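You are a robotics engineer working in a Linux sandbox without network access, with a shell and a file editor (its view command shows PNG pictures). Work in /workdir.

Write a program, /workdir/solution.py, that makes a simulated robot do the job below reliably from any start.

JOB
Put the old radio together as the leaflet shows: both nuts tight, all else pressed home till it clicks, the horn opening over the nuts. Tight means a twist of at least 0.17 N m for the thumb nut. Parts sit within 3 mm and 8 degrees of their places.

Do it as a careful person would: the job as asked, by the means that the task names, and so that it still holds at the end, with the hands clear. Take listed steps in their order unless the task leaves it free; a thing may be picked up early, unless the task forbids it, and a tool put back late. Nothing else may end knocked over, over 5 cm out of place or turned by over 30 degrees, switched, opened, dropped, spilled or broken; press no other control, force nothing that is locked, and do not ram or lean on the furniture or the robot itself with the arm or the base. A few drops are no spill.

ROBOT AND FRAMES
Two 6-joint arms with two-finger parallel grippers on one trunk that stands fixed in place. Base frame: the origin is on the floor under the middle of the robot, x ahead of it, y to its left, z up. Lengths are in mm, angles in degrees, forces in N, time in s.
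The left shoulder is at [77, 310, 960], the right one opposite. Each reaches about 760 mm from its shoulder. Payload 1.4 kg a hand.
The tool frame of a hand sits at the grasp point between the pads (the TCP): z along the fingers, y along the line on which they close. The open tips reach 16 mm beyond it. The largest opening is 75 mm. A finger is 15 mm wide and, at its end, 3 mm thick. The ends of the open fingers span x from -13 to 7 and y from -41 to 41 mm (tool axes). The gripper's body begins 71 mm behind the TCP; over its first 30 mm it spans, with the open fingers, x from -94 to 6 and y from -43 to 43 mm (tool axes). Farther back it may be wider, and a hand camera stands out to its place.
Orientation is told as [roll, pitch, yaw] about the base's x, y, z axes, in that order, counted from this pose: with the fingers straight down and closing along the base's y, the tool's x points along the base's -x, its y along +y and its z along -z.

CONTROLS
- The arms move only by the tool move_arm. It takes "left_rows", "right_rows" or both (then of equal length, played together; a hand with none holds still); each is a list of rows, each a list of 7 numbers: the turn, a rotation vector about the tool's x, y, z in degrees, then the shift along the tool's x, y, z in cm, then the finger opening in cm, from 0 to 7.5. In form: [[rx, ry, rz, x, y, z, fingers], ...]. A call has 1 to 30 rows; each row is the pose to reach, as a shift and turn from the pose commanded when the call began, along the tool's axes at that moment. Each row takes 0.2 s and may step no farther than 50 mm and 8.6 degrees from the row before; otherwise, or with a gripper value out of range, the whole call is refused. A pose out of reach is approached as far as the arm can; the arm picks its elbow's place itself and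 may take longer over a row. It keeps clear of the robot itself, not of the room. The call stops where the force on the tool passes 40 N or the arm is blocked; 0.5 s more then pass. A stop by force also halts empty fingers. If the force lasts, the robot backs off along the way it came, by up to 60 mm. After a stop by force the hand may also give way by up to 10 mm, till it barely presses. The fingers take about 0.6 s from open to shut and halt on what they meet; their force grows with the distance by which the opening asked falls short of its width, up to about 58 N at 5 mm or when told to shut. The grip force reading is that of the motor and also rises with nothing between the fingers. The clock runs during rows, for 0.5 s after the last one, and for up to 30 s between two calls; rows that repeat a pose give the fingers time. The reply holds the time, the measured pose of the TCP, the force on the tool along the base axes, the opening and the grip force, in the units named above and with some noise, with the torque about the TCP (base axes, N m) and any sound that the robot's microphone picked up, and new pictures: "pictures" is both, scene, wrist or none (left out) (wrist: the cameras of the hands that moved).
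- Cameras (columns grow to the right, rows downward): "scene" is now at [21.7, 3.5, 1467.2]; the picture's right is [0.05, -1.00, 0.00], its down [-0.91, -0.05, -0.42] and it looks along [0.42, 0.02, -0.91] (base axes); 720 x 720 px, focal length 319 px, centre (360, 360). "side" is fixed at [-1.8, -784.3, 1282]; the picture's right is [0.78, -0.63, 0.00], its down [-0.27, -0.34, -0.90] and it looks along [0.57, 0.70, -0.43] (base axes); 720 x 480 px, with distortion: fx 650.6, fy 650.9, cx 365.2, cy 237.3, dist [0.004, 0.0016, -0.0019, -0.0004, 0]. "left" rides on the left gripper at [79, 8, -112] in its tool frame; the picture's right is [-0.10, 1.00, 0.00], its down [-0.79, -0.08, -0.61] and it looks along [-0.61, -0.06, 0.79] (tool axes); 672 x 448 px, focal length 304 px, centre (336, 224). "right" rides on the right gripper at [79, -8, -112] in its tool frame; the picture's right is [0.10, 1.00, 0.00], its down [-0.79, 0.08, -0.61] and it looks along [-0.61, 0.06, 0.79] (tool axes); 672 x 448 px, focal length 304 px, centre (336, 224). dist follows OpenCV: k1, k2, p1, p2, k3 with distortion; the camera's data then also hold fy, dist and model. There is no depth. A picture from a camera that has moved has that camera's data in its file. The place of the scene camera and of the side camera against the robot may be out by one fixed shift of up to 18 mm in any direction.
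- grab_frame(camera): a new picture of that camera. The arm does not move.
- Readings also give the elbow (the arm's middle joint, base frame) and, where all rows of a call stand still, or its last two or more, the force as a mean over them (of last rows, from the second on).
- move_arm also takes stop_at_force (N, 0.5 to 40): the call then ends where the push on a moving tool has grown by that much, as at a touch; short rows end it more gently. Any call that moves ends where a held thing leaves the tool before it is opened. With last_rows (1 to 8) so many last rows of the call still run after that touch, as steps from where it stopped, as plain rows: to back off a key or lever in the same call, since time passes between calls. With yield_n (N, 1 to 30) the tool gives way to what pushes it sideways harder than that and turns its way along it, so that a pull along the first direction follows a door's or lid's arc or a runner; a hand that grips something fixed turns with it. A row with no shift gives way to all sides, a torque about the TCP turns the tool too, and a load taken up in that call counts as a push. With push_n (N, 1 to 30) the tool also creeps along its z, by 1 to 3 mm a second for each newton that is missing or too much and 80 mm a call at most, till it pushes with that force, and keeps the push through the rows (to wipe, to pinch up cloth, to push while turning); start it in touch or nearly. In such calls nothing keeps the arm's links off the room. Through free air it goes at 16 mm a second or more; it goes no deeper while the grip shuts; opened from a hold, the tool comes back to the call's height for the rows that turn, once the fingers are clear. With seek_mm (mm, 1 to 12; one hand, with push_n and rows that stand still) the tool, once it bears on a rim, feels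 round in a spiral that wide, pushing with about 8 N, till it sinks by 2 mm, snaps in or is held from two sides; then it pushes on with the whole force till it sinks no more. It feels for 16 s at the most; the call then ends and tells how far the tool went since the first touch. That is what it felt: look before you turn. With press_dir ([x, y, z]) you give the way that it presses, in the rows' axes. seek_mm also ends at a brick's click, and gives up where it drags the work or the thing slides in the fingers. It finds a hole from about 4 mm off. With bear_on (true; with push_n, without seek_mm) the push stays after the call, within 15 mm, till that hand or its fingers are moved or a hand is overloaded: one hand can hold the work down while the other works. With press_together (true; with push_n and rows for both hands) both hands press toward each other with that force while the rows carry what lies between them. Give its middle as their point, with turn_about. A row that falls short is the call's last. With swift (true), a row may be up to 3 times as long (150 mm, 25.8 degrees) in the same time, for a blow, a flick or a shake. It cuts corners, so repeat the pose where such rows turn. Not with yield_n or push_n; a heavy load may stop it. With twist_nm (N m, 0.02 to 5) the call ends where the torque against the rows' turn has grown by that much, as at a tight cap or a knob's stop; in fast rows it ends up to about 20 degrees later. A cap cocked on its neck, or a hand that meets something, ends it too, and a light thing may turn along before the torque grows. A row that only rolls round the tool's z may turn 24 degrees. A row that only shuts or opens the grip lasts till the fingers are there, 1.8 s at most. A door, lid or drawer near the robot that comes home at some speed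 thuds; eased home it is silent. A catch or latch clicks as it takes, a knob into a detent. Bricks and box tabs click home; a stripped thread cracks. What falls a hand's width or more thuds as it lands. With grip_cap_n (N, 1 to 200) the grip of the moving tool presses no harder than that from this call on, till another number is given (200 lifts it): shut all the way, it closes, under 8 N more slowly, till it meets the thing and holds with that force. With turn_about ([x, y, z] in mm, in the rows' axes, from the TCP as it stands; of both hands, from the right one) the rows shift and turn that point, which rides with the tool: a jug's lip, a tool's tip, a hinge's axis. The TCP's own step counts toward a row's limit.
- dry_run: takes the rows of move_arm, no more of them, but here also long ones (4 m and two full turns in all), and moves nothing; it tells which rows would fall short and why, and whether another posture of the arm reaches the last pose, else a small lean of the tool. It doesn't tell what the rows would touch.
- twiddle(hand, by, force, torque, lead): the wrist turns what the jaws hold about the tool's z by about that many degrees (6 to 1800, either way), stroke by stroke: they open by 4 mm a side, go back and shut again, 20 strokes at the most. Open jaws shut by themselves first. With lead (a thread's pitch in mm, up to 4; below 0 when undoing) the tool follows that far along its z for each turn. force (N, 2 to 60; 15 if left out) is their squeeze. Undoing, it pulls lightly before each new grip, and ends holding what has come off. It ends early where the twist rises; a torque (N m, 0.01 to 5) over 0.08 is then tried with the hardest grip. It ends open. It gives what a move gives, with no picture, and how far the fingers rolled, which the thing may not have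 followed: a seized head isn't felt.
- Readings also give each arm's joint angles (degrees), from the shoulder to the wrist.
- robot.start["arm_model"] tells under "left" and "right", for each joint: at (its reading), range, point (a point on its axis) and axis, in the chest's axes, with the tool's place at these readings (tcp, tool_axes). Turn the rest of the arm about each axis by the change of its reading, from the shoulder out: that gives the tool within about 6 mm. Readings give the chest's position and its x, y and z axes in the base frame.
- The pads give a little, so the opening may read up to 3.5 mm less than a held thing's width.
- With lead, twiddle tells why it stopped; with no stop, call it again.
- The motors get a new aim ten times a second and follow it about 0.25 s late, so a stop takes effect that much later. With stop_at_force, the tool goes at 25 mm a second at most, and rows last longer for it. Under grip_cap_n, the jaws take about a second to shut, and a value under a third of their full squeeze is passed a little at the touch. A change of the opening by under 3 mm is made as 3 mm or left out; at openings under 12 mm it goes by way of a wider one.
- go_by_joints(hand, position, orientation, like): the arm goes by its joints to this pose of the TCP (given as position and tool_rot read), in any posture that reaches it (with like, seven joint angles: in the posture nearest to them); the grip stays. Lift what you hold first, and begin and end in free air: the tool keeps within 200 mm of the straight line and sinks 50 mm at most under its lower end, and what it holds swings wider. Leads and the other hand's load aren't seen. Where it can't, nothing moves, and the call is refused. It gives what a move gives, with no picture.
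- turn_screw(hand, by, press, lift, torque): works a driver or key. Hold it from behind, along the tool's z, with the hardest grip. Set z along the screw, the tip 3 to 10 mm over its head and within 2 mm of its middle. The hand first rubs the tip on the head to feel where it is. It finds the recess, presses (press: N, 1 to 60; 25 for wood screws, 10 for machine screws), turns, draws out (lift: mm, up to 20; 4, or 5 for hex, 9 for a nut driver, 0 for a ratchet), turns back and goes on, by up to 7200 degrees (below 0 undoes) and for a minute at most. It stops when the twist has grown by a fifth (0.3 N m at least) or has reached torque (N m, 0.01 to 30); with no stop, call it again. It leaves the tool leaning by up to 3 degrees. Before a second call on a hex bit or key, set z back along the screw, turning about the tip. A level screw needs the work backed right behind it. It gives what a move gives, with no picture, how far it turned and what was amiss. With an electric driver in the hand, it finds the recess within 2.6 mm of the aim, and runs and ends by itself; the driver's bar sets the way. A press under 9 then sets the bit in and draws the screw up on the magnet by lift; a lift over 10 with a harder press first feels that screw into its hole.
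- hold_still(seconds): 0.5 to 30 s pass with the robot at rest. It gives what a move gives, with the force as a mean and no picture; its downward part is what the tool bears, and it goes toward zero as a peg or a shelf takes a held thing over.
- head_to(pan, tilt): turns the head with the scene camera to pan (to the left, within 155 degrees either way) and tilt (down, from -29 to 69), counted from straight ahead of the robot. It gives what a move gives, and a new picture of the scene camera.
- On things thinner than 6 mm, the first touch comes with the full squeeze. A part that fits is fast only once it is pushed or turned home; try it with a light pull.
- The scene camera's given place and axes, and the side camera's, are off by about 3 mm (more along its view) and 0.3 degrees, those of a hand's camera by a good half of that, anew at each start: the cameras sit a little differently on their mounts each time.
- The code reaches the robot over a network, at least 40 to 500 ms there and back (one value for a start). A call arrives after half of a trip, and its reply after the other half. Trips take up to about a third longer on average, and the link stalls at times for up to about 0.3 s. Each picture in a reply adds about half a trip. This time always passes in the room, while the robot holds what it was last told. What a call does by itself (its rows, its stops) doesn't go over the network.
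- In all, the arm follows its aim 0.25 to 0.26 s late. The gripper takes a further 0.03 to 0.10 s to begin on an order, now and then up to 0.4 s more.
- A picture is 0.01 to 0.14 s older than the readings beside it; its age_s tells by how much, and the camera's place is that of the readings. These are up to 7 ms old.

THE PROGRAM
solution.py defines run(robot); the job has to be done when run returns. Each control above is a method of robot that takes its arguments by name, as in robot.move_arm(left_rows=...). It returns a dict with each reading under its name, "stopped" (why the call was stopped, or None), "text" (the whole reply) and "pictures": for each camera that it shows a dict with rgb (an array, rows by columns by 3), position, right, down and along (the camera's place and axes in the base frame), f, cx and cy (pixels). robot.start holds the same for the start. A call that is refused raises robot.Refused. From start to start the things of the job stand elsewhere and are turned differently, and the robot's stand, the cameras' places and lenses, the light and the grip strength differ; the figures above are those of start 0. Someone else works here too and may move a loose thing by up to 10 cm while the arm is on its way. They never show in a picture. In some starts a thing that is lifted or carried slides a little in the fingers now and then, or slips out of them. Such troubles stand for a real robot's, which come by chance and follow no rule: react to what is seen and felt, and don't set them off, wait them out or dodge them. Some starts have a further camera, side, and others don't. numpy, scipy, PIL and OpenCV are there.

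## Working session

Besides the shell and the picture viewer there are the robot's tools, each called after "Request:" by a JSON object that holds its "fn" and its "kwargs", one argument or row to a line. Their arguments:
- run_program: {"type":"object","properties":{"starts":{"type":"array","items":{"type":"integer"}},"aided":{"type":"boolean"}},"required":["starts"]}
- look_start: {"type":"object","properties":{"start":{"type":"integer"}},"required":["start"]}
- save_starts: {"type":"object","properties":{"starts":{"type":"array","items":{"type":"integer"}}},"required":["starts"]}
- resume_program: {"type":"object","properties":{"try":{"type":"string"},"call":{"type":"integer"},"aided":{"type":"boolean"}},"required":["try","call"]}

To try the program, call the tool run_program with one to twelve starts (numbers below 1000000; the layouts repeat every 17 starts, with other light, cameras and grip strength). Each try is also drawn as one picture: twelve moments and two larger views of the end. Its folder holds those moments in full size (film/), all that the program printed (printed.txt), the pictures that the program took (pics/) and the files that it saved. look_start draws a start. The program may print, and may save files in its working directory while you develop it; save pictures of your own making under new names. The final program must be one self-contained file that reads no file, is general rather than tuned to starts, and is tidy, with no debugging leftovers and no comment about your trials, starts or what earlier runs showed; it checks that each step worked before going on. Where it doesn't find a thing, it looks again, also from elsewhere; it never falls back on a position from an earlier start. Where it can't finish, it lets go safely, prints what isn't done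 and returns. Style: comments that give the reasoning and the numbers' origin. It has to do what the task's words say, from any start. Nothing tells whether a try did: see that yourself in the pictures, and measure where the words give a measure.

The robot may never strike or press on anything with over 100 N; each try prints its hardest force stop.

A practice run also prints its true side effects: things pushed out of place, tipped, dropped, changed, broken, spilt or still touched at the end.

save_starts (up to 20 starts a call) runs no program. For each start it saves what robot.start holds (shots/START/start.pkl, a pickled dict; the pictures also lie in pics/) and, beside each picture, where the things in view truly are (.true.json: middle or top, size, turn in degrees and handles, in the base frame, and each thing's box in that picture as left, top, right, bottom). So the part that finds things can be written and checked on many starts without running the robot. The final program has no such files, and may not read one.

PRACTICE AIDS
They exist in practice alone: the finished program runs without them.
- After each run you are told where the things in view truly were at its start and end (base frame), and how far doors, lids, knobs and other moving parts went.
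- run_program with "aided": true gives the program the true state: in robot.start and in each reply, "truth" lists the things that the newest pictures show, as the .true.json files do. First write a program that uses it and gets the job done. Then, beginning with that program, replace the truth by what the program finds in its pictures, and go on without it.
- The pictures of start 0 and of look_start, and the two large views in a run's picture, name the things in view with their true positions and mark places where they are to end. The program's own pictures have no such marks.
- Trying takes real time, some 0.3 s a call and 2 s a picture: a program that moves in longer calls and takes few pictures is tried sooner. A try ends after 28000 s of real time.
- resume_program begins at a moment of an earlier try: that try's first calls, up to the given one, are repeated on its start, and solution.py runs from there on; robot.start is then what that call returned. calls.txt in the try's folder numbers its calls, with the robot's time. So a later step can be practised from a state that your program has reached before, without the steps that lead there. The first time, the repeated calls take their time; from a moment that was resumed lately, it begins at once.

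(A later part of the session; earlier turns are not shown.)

```bash
cd /workdir; grep -v creep runs/010_start8/log.txt | cut -c1-230
```

```text
  20.2 survey #1 cabinet [534.3  11.4 817.9] [-0. -0. -0.] []
  32.8    calibration #2 0.73 4.50 [541.3   5.7 809.4] z [-0.0, 0.03, 1.0]
  32.9    errors left [-0.7 -0.8 -0.   1.8  1.4  2.1  6.2  1.7  7.8 -0.1 -0.1 -0.2  0.   0.   0. ] rms 0.05
  41.6    calibration #3 0.87 1.41 [534.1   9.4 818.8] z [0.0, 0.0, 1.0]
  41.6    errors left [-0.4 -0.9  0.8  1.3  1.3  2.6  6.4 -0.7 10.   0.7  0.  -0.1 -0.   0.   0. ] rms 0.22
  49.3    calibration #4 0.84 0.60 [534.   11.8 817.7] z [-0.0, 0.0, 1.0]
  49.3    errors left [-0.5 -1.1  1.   1.1  1.4  2.6  6.9 -0.9 10.   0.5  0.5 -0.3 -0.  -0.  -0. ] rms 0.22
  56.3    calibration #5 0.75 0.60 [535.2  11.2 820.7] z [0.0, 0.01, 1.0]
  56.4    errors left [-0.3 -0.9  1.1  1.   1.3  2.7  6.2 -1.6 10.  -0.1  0.2 -0.9  0.  -0.  -0. ] rms 0.65
  62.4    calibration #6 0.77 0.60 [534.7  12.6 817.8] z [0.0, -0.0, 1.0]
  62.4    errors left [-0.4 -1.   1.1  1.   1.3  2.7  6.3 -1.5  9.5 -0.2  0.2 -1.2  0.   0.   0. ] rms 0.62
  73.8    calibration #7 0.89 0.60 [535.9  14.3 815.7] z [-0.0, -0.0, 1.0]
  73.9    errors left [-0.4 -0.5  0.9  0.7  1.2  2.7  5.1 -0.6 12.9  0.3  0.  -1.3  0.1  0.   0. ] rms 0.76
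  80.3    calibration #8 0.72 0.60 [534.6  12.5 816.5] z [-0.01, 0.0, 1.0]
  80.4    errors left [-0.5 -0.4  0.9  0.7  1.2  2.6  5.7 -0.1 13.6  0.7 -0.1 -1.2  0.1  0.   0.1] rms 0.88
  94.3    calibration #9 0.91 4.50 [533.8   0.2 792.9] z [0.08, 0.03, 1.0]
  94.4    errors right [  0.9  -2.4  -0.6  -1.6   0.3  -1.  -11.7  -3.8  -4.4   0.3  -0.2  -0.   -0.    0.    0. ] rms 0.04
 105.9    calibration #10 0.88 1.17 [535.9   9.9 815. ] z [-0.0, -0.01, 1.0]
 106.0    errors right [  0.4  -0.9  -0.6  -2.8   0.5  -1.6 -17.   -1.6   6.9   0.4  -0.7  -0.1  -0.1   0.1   0.1] rms 0.33
 113.8    calibration #11 0.88 0.69 [530.9  12.6 814.9] z [0.01, 0.01, 1.0]
 113.9    errors right [ -0.2  -0.7  -0.5  -3.3   0.9  -2.  -19.4   1.3   9.1   1.1  -0.1  -0.3  -0.1  -0.   -0. ] rms 0.67
 121.6    calibration #12 0.90 0.60 [537.   10.8 822.2] z [-0.0, -0.0, 1.0]
 121.7    errors right [ -0.3  -0.1  -0.4  -3.9   1.   -2.1 -21.9   1.7  12.4   0.2   0.1  -0.8  -0.1   0.   -0. ] rms 0.90
 126.7    calibration #13 0.88 0.60 [535.4  10.3 819.6] z [-0.0, -0.0, 1.0]
 126.8    errors right [ -0.4  -0.1  -0.2  -4.1   1.   -2.2 -22.2   2.1  13.1  -0.    0.2  -0.9  -0.1   0.   -0. ] rms 0.88
 133.2    calibration #14 0.64 0.60 [529.2   4.1 821.5] z [0.01, 0.02, 1.0]
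 137.8    calibration #15 0.79 0.60 [531.7  11.7 817.4] z [0.0, 0.0, 1.0]
 137.8    errors right [ -0.4   0.1  -0.6  -3.8   1.1  -2.2 -22.1   1.9  11.7   0.4   0.   -1.4  -0.1  -0.   -0. ] rms 0.92
 146.7    calibration #16 0.93 0.60 [533.7  12.6 817.4] z [0.0, -0.0, 1.0]
 146.8    errors right [ -0.4   0.   -0.6  -3.8   1.   -2.2 -22.    2.3  11.4   0.4  -0.   -1.5  -0.1  -0.   -0. ] rms 0.87
 146.8 STATE ready call 34
 146.8 PLAN link R grip 23 at [-0.   1.2 21.6] z [0.0, -0.34, -0.94] cost 2.4 take 1.2 put 1.2 final
 155.4    loose #17 0.79 0.88 [371.8  20.  753.3] z [0.0, 0.0, 1.0]
 155.4   take link [-3.9  0.4  2. ] [-0.1  0.1 -0.1]
 161.9    loose #18 0.90 0.87 [372.3  20.1 753.8] z [0.0, -0.01, 1.0]
 167.4   gripped right gap 14.9 link 15.80 [-0.5 -0.1 -0.6] [-0.2 -0.  -0. ]
 184.8    held #19 0.72 [ 489.5 -108.4  842.8] z [-0.02, -0.0, 1.0]
 184.8    socket #20 0.91 [535.   10.1 817. ] z [0.0, 0.0, 1.0]
 184.8   line up right gap 14.9 [ 3.   0.7 -9.4] [-1.2 -0.3 -0.5] [ 0.   0.2 -0.2]
 194.8    held #21 0.72 [ 492.6 -108.6  833.9] z [0.0, 0.01, 1.0]
 194.9    socket #22 0.90 [535.3  10.2 817.9] z [-0.0, 0.0, 1.0]
 194.9   line up right gap 14.9 [0.5 1.  0.2] [-1.1 -0.8  0.2] [-0.   0.1 -0.1]
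 205.2 STATE lined0 call 53
 205.2     lined h [ 0.7 -0.3 14.7] F [-4.1, -2.6, -0.4] T [0.04, -0.02, -0.01] gap 14.9 call 53 {}
 210.7     pressed 4 h [-0.4 -0.5  1.1] F [2.7, 1.6, 7.7] T [-0.1, -0.05, -0.03] gap 14.9 call 54 {}
 216.9     pressed 10 h [-0.4 -0.9  0.4] F [1.9, 2.2, 10.3] T [-0.07, -0.07, -0.01] gap 14.9 call 55 {}
 224.2     pressed 20 h [-0.7 -0.7 -1.2] F [-1.9, -0.1, 21.1] T [0.04, -0.17, -0.06] gap 14.9 call 56 {}
 233.2     pressed 30 h [-3.8 -2.3 -8.3] F [-5.1, -0.2, 29.4] T [0.07, -0.17, -0.1] gap 14.9 call 57 {}
 236.6    held #23 0.64 [ 489.3 -110.   811.9] z [0.01, 0.0, 1.0]
 236.6    socket #24 0.22 [533.8  12.2 816.9] z [0.0, -0.0, 1.0]
 236.7    socket #25 0.20 [522.8   1.  816.1] z [0.01, -0.0, 1.0]
 236.9    socket #26 0.19 [516.6  -4.5 817.1] z [-0.0, 0.01, 1.0]
 236.9     looked h [-3.7 -2.4 -8.2] F [-5.1, -0.2, 29.4] T [0.07, -0.17, -0.1] gap 14.9 call 58 {}
 243.0   call 59 STOPPED stopped in row 1 (right hand): the force on the tool passed its limit at 40 N (the readings are from after the stop); the commanded pose is now the measured one
 248.9    seated #27 0.34 [ 489.6 -109.4  811.2] z [0.09, -0.03, 1.0]
 249.0    socket #28 0.87 [533.5  12.5 817.9] z [-0.0, 0.0, 1.0]
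 249.0   rel [-3.8  2.2 -8.8] [ 5.1 -1.8  3.1]
 249.1 PLAN brown knob R grip 7 at [-2.8  0.  22.8] z [0.5, -0.0, -0.87] cost 2.6 take 1.3 put 1.4 final
 257.0    loose #29 0.80 0.97 [ 347.7 -363.3  752.6] z [0.0, 0.03, 1.0]
 257.0   take brown knob [ 0.2 -2.6  1.5] [ 0.4 -1.5 -0.2]
 262.6    loose #30 0.61 0.70 [ 347.1 -360.9  752.3] z [-0.02, 0.08, 1.0]
 269.7   gripped right gap 23.8 brown knob 24.80 [ 0.1 -0.3 -0.2] [ 0.2  0.2 -0. ]
 287.2    held #31 0.66 [493.1  46.9 844.2] z [0.01, 0.02, 1.0]
 287.2    socket #32 0.85 [535.   13.4 819. ] z [0.0, -0.0, 1.0]
 287.2   line up right gap 23.8 [-0.2  1.3 -9.1] [1.6 0.9 1.3] [ 0.2 -0.1  0.3]
 302.6    held #33 0.70 [493.3  48.9 836.9] z [-0.0, -0.02, 1.0]
 302.6    socket #34 0.85 [536.2  11.6 819.7] z [-0.0, -0.01, 1.0]
 302.6   line up right gap 23.8 [ 0.9 -2.2 -1. ] [ 1.5 -1.2  2. ] [ 0.2 -0.3  0. ]
 317.9    held #35 0.64 [494.4  47.4 836.7] z [-0.0, -0.01, 1.0]
 317.9    socket #36 0.86 [536.1  11.4 819.2] z [-0.0, -0.0, 1.0]
 317.9   line up right gap 23.8 [-0.2 -0.9 -1.5] [ 1.3 -1.2  1.3] [ 0.  -0.1 -0. ]
 321.1 STATE lined3 call 83
 321.1     lined h [-0.1  0.  16.3] F [-2.4, -2.5, 0.9] T [0.01, -0.01, -0.03] gap 23.8 call 83 {'stops so far': '1, the hardest at 40 N'}
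 326.4     pressed 4 h [-1.  -0.6 12.8] F [1.7, 1.1, 7.0] T [0.01, 0.05, -0.03] gap 23.8 call 84 {'stops so far': '1, the hardest at 40 N'}
 334.1     pressed 10 h [-0.7 -0.8 11.9] F [-0.2, -0.1, 10.3] T [0.01, 0.0, -0.01] gap 23.8 call 85 {'stops so far': '1, the hardest at 40 N'}
 341.5     pressed 20 h [-1.3  0.4 -2.6] F [-7.1, -6.8, 20.7] T [0.2, -0.21, 0.01] gap 23.8 call 86 {'heard': 'snap', 'stops so far': '1, the hardest at 40 N'}
 348.2     pressed 30 h [ -3.2  -0.8 -10.1] F [-9.2, -7.6, 31.8] T [0.19, -0.2, 0.03] gap 23.8 call 87 {'stops so far': '1, the hardest at 40 N'}
 350.3    held #37 0.61 [492.2  46.6 807.7] z [0.01, 0.03, 1.0]
 350.3    socket #38 0.13 [533.5  12.1 818.7] z [0.0, 0.01, 1.0]
 350.5    socket #39 0.18 [518.1   3.7 818.6] z [0.02, 0.01, 1.0]
 350.6    socket #40 0.20 [517.8   3.7 818.2] z [0.02, 0.01, 1.0]
 350.6     looked h [ -2.    0.1 -11.5] F [-9.2, -7.6, 31.8] T [0.19, -0.2, 0.03] gap 23.8 call 88 {'stops so far': '1, the hardest at 40 N'}
 353.8   call 89 STOPPED stopped in row 1 (right hand): the force on the tool passed its limit at 40 N (the readings are from after the stop); the commanded pose is now the measured one
 359.8    seated #41 0.30 [495.7  48.8 808.8] z [-0.06, -0.1, 0.99]
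 359.9    socket #42 0.80 [536.   11.3 819.4] z [-0.0, -0.0, 1.0]
 359.9   rel [  1.7   2.4 -10.7] [ 3.6 -5.2 45.4]
 360.0 PLAN cream knob R grip 10 at [-2.8  0.  22.8] z [0.5, -0.0, -0.87] cost 2.7 take 1.4 put 1.3 final
 366.5    loose #43 0.68 0.75 [ 413.4 -157.4  750.9] z [-0.01, -0.0, 1.0]
 366.5   take cream knob [-0.2 -0.2  3.5] [-0.2 -0.3  0.1]
 373.7    loose #44 0.17 0.06 [ 408.1 -162.   750.4] z [0.0, -0.02, 1.0]
 376.9   gripped right gap 22.4 cream knob 24.80 [ 4.5 -2.4 -0.9] [ 0.5  0.6 -0.2]
 390.9    held #45 0.59 [489.5 -20.9 848.5] z [0.0, 0.01, 1.0]
 391.0    socket #46 0.84 [536.2  10.6 818.3] z [-0.0, -0.0, 1.0]
 391.0   line up right gap 22.4 [  4.7   1.6 -14.2] [ 1.2 -1.6  0.4] [ 0.1 -0.1 -0.1]
 405.5    held #47 0.63 [495.1 -18.3 836.7] z [-0.03, -0.02, 1.0]
 405.6    socket #48 0.82 [535.4  11.3 818.1] z [0.0, -0.0, 1.0]
 405.6   line up right gap 22.4 [-1.7 -0.3 -2.5] [ 0.8 -0.6  0.3] [0.1 0.  0. ]
 420.3    held #49 0.59 [493.5 -18.5 832.1] z [0.03, 0.02, 1.0]
 420.4    socket #50 0.81 [534.4  12.5 818.8] z [-0.0, -0.0, 1.0]
 420.4   line up right gap 22.4 [-0.9  0.9  2.7] [0.6 0.7 0.9] [-0.  -0.1  0.2]
 435.9 STATE lined4 call 114
 435.9     lined h [ 1.1 -0.1 17.2] F [-4.7, -2.7, 0.6] T [-0.02, -0.02, -0.04] gap 22.4 call 114 {'stops so far': '2, the hardest at 40 N'}
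 443.6     pressed 4 h [-0.9 -0.4  1.1] F [-4.6, -3.1, 3.9] T [0.03, -0.15, 0.0] gap 22.4 call 115 {'stops so far': '2, the hardest at 40 N'}
 449.4     pressed 10 h [-0.4 -0.9  0.2] F [-0.6, -1.4, 11.4] T [0.04, -0.01, 0.0] gap 22.4 call 116 {'stops so far': '2, the hardest at 40 N'}
 454.6     pressed 20 h [-1.5 -0.9 -2.5] F [-7.3, -4.3, 21.7] T [0.05, -0.1, -0.06] gap 22.4 call 117 {'heard': 'snap', 'stops so far': '2, the hardest at 40 N'}
 460.0     pressed 30 h [-2.6 -2.3 -9.4] F [-8.9, -6.9, 32.9] T [0.09, -0.13, -0.11] gap 22.4 call 118 {'stops so far': '2, the hardest at 40 N'}
 462.8    held #51 0.55 [491.1 -19.3 809.9] z [-0.05, -0.02, 1.0]
 462.8    socket #52 0.25 [532.1  11.8 818.4] z [0.02, 0.01, 1.0]
 463.0    socket #53 0.21 [515.6   2.3 817.8] z [0.04, 0.01, 1.0]
 463.2    socket #54 0.22 [513.   -1.1 818.1] z [0.05, 0.01, 1.0]
 463.2     looked h [-1.4 -1.7 -8.8] F [-8.9, -6.9, 32.9] T [0.09, -0.13, -0.11] gap 22.4 call 119 {'stops so far': '2, the hardest at 40 N'}
 467.1   call 120 STOPPED stopped in row 1 (right hand): the force on the tool passed its limit at 40 N (the readings are from after the stop); the commanded pose is now the measured one
 472.8    seated #55 0.27 [489.8 -21.  815.3] z [-0.18, -0.07, 0.98]
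 472.9    socket #56 0.76 [534.8  12.3 818.7] z [-0.0, -0.0, 1.0]
 472.9   rel [-3.2 -3.1 -3. ] [  1.2 -10.9  29.9]
 473.0 PLAN red valve L grip 12 at [-3.5  0.  51. ] z [0.87, -0.0, -0.5] cost 3.3 take 1.4 put 1.9 final
 487.6    loose #57 0.97 0.90 [392.6 472.6 765.6] z [0.67, -0.74, 0.09]
 487.6   take red valve [ 0.6 -1.4  1.4] [ 0.1  0.2 -0.2]
 494.7    loose #58 0.92 0.87 [392.2 472.8 766.9] z [0.67, -0.74, 0.09]
 505.3   gripped left gap 31.7 red valve 33.00 [ 0.4  1.  -1.8] [ 0.1 -0.1  0. ]
 520.1    held #59 0.83 [575.5 148.1 832.3] z [-0.0, -0.0, 1.0]
 520.2    socket #60 0.76 [533.2   9.8 817.9] z [0.0, 0.0, 1.0]
 520.2   line up left gap 31.7 [  0.2  -3.6 -11.6] [ 0.8 -1.8 -0.1] [-0.1  0.  -0.2]
 533.1    held #61 0.82 [575.  143.8 821. ] z [0.01, 0.0, 1.0]
 533.2    socket #62 0.75 [533.9  11.2 817.8] z [0.0, -0.0, 1.0]
 533.2   line up left gap 31.7 [ 0.8  2.4 -0.1] [-0.3 -0.5  0. ] [0.  0.1 0.1]
 550.0    held #63 0.82 [576.3 146.  822.1] z [0.0, 0.0, 1.0]
 550.1    socket #64 0.73 [534.3  12.  818.1] z [0.0, -0.0, 1.0]
 550.1   line up left gap 31.7 [-0.1  1.  -0.9] [-0.6  0.3  0.3] [0.  0.  0.1]
 565.2 STATE lined5 call 150
 565.2     lined h [ 1.6 -0.4 19.7] F [-3.8, 0.0, -0.8] T [0.0, -0.04, 0.0] gap 31.7 call 150 {'stops so far': '3, the hardest at 40 N'}
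 572.7     pressed 4 h [ 1.1 -3.5 10.3] F [-3.4, 0.5, 4.9] T [0.12, 0.19, 0.04] gap 31.7 call 151 {'stops so far': '3, the hardest at 40 N'}
 580.7     pressed 10 h [ 1.5 -4.4  8.8] F [-9.0, 4.7, 12.1] T [0.19, 0.36, 0.06] gap 31.7 call 152 {'stops so far': '3, the hardest at 40 N'}
 587.2     pressed 20 h [ 10.9 -14.2   2.5] F [-10.7, 5.3, 17.3] T [0.09, 0.32, 0.22] gap 31.4 call 153 {'stops so far': '3, the hardest at 40 N'}
 594.7     pressed 30 h [ 33.3 -29.3 -21.6] F [3.0, -8.5, 13.9] T [0.09, 0.16, 0.04] gap 31.7 call 154 {'stops so far': '3, the hardest at 40 N'}
 596.7    held #65 0.10 [602.6 127.1 779.2] z [-0.12, -0.03, 0.99]
 596.7    socket #66 0.12 [536.2  10.9 817.7] z [-0.0, -0.0, 1.0]
 596.8    socket #67 0.06 [  872.9 -3906.    903.5] z [0.01, 0.01, 1.0]
 596.8    socket #68 0.00 [  577.  -4010.6   897.2] z [-0.0, 0.0, 1.0]
 596.8     looked h [ 33.3 -29.3 -21.6] F [3.0, -8.5, 13.9] T [0.09, 0.16, 0.04] gap 31.7 call 155 {'stops so far': '3, the hardest at 40 N'}
 608.4    seated #69 0.14 [604.4 124.1 779.5] z [-0.13, 0.08, 0.99]
 608.5    socket #70 0.19 [535.4  12.1 818. ] z [-0.0, -0.0, 1.0]
 608.5    socket #71 0.00 [496.8 232.4 817.9] z [-0.0, 0.0, 1.0]
 608.5    socket #72 0.00 [495.  244.8 817.9] z [-0.0, -0.0, 1.0]
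 608.6 PLAN green coil L grip 133 at [12.   0.8 53.1] z [-0.94, -0.12, -0.32] cost 4.9 take 2.9 put 2.0 final
 620.1    loose #73 0.82 0.89 [573. 352. 761.] z [-0.01, -1.0, -0.01]
 620.1   take green coil [0.4 0.4 1. ] [-0.2  0.5  0.1]
 626.6    loose #74 0.85 0.89 [573.9 354.6 761.9] z [-0.01, -1.0, -0.02]
 631.7   gripped left gap 48.8 green coil 51 [ 0.1 -0.8 -0.1] [ 0.3 -0.1 -0.3]
 642.9    held #75 0.90 [491.5 152.5 831.2] z [0.0, -0.01, 1.0]
 643.0    socket #76 0.81 [533.6  12.4 816.9] z [0.01, 0.0, 1.0]
 643.0   line up left gap 48.8 [  1.1   0.2 -11. ] [ 1.3 -0.2 -0.6] [ 0.6  0.1 -0.4]
 655.1    held #77 0.79 [492.6 153.  820.2] z [0.0, -0.0, 1.0]
 655.2    socket #78 0.81 [533.9  12.2 817.6] z [0.01, -0.0, 1.0]
 655.2   line up left gap 48.8 [ 0.3 -0.5  0.9] [ 1.1 -0.4  0.2] [ 0.6 -0.  -0.4]
 664.4 STATE lined9 call 179
 664.4     lined h [-1.2 -0.6 13.6] F [1.6, 0.6, -0.5] T [-0.06, 0.02, -0.01] gap 48.8 call 179 {'stops so far': '3, the hardest at 40 N'}
 673.2     pressed 4 h [-0.4 -2.7 -2.1] F [-3.8, -0.4, 5.1] T [0.12, 0.02, -0.02] gap 48.8 call 180 {'stops so far': '3, the hardest at 40 N'}
 682.6     pressed 10 h [-0.4 -4.  -4.5] F [-5.0, 2.4, 11.3] T [0.5, 0.12, -0.62] gap 48.8 call 181 {'stops so far': '3, the hardest at 40 N'}
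 691.5     pressed 20 h [-0.1 -7.9 -5.7] F [-3.6, 3.3, 19.7] T [0.81, 0.12, -1.33] gap 48.8 call 182 {'stops so far': '3, the hardest at 40 N'}
 701.9     pressed 30 h [ 0.6 -6.9 -7.2] F [-6.1, 2.4, 30.9] T [2.23, 0.35, -1.6] gap 48.8 call 183 {'stops so far': '3, the hardest at 40 N'}
 704.1    held #79 0.63 [492.6 150.5 798.9] z [0.04, 0.16, 0.99]
 704.2    socket #80 0.29 [533.1  15.5 819.7] z [0.02, -0.01, 1.0]
 704.3    socket #81 0.49 [528.8  30.9 814.2] z [0.04, -0.02, 1.0]
 704.5    socket #82 0.32 [529.5  42.5 817.9] z [-0.01, -0.04, 1.0]
 704.5     looked h [-0.2 -2.  -7.7] F [-6.1, 2.4, 30.9] T [2.23, 0.35, -1.6] gap 48.8 call 184 {'stops so far': '3, the hardest at 40 N'}
 724.5    seated #83 0.61 [491.7 155.  800.3] z [0.05, 0.01, 1.0]
 724.5    socket #84 0.26 [534.1   8.9 816.1] z [-0.01, 0.0, 1.0]
 724.7    socket #85 0.41 [531.   27.1 812.5] z [0.01, -0.02, 1.0]
 724.9    socket #86 0.35 [530.   39.5 816.7] z [0.01, -0.03, 1.0]
 724.9   rel [-11.8  -4.9  -4.4] [ 2.3  1.8 -0.9]
```

```bash
cd /workdir; cat runs/010_start5/log.txt | cut -c1-200 | tail -42
```

```text
 159.7    loose #17 0.75 0.57 [ 437.  -374.2  745.1] z [-0.0, 0.0, 1.0]
 169.2   gripped right gap 14.9 link 15.80 [ 0.7  0.4 -0.2] [-0.  -0.1  0.2]
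 184.4    creep [0.44, 0.86, -0.74] [-0.01, 0.02, -0.01] lead [0.03, 0.18, -0.08, -0.2, -0.28, 0.21]
 184.6    held #18 0.88 [ 492.7 -211.2  837.2] z [-0.0, -0.0, 1.0]
 184.6    socket #19 0.79 [533.5 -92.4 808.7] z [-0.0, 0.0, 1.0]
 184.6   line up right gap 14.9 [ -1.4   0.9 -12.1] [ 0.8  1.3 -0.8] [-0.1  0.3 -0.2]
 195.3    creep [0.23, 0.21, -0.61] [-0.06, -0.03, -0.04] lead [-0.03, -0.14, -0.12, 0.22, 0.28, -0.22]
 195.5    held #20 0.90 [ 491.1 -210.   825.1] z [0.0, 0.01, 1.0]
 195.6    socket #21 0.83 [533.7 -93.4 809.7] z [-0.0, 0.0, 1.0]
 195.6   line up right gap 14.9 [ 0.4 -1.3  0.8] [-0.2  1.1  0. ] [-0.2  0.2 -0.3]
 207.4    creep [0.5, 0.22, -0.48] [-0.09, -0.07, -0.02] lead [-0.0, 0.1, -0.04, 0.22, 0.01, -0.14]
 207.6    held #22 0.78 [ 490.1 -211.3  827.7] z [0.0, 0.02, 1.0]
 207.6    socket #23 0.80 [533.2 -92.8 808.9] z [0.0, 0.0, 1.0]
 207.6   line up right gap 14.9 [ 1.   0.6 -2.5] [ 0.4  1.5 -0.7] [ 0.   0.1 -0.2]
 216.4 STATE lined0 call 59
 216.4     lined h [-0.7 -0.4 13.9] F [-2.4, -0.4, 0.1] T [-0.04, 0.0, -0.01] gap 14.9 call 59 {}
 222.9     pressed 4 h [ 2.7 -0.1 12.5] F [-2.2, 0.4, 6.1] T [-0.09, 0.16, -0.06] gap 14.9 call 60 {}
 229.8     pressed 10 h [9.6 1.4 3.5] F [0.3, 0.0, 4.9] T [-0.08, 0.07, -0.02] gap 14.9 call 61 {}
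 238.7     pressed 20 h [26.7  2.7 -3.3] F [-5.7, -0.1, 18.9] T [-0.27, 0.24, -0.07] gap 15.0 call 62 {}
 248.9     pressed 30 h [ 49.1   5.4 -12. ] F [-7.1, -1.8, 26.4] T [-0.35, 0.12, -0.04] gap 15.0 call 63 {}
 251.0    creep [0.11, 0.36, -0.6] [-0.08, 0.05, -0.01] lead [0.0, 0.0, 0.0, 0.0, 0.0, 0.0]
 251.3    held #24 0.81 [ 542.7 -204.8  798.8] z [-0.23, -0.0, 0.97]
 251.3    socket #25 0.20 [535.8 -93.3 808.2] z [0.03, 0.0, 1.0]
 251.4    socket #26 0.13 [ 511.  -119.9  809. ] z [0.02, 0.0, 1.0]
 251.5    socket #27 0.16 [ 479.2 -135.5  810.9] z [0.02, -0.02, 1.0]
 251.5     looked h [ 51.6   5.9 -12.4] F [-7.1, -1.8, 26.4] T [-0.35, 0.12, -0.04] gap 15.0 call 64 {}
 264.3    creep [0.52, 0.55, -0.63] [-0.05, -0.03, -0.04] lead [0.03, -0.18, 0.2, -0.22, -0.28, -0.12]
 264.5    seated #28 0.37 [ 538.  -204.2  802.3] z [-0.25, 0.05, 0.97]
 264.5    socket #29 0.32 [535.9 -92.8 806.9] z [0.05, -0.01, 1.0]
 264.6    socket #30 0.45 [ 513.6 -102.1  808.2] z [0.03, 0.0, 1.0]
 264.8    socket #31 0.30 [ 485.8 -114.4  810.2] z [0.01, -0.0, 1.0]
 264.8   rel [ 15.3 -63.7  -7.4] [-16.1   2.2  -6.9]
 264.8 PLAN brown knob R grip 14 at [ 7.3 -0.  19.6] z [-0.64, 0.0, -0.77] cost 2.3 take 1.0 put 1.3 final
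 276.9    creep [-0.75, 0.11, -0.39] [0.01, 0.08, 0.09] lead [0.03, 0.18, -0.2, -0.22, 0.28, -0.22]
 277.1    loose #32 0.95 0.42 [ 356.4 -491.   746. ] z [0.01, -0.0, 1.0]
 277.1    loose #33 0.95 0.43 [ 356.4 -491.   746. ] z [0.01, -0.0, 1.0]
 277.2    loose #34 0.95 0.35 [ 356.2 -491.3  750.4] z [-0.02, -0.02, -1.0]
 277.2    loose #35 0.21 0.36 [ 350.1 -493.4  767.3] z [0.85, 0.06, -0.52]
 277.2    loose #36 0.24 0.38 [ 357.6 -495.4  773.8] z [-0.8, 0.37, -0.48]
 277.3    loose #37 0.23 0.53 [ 361.9 -478.3  758.4] z [-0.32, -0.77, -0.56]
 277.3    loose #38 0.27 0.49 [ 357.6 -478.2  759.3] z [-0.05, -0.82, -0.57]
 277.3 SETBACK it is not where it was
```

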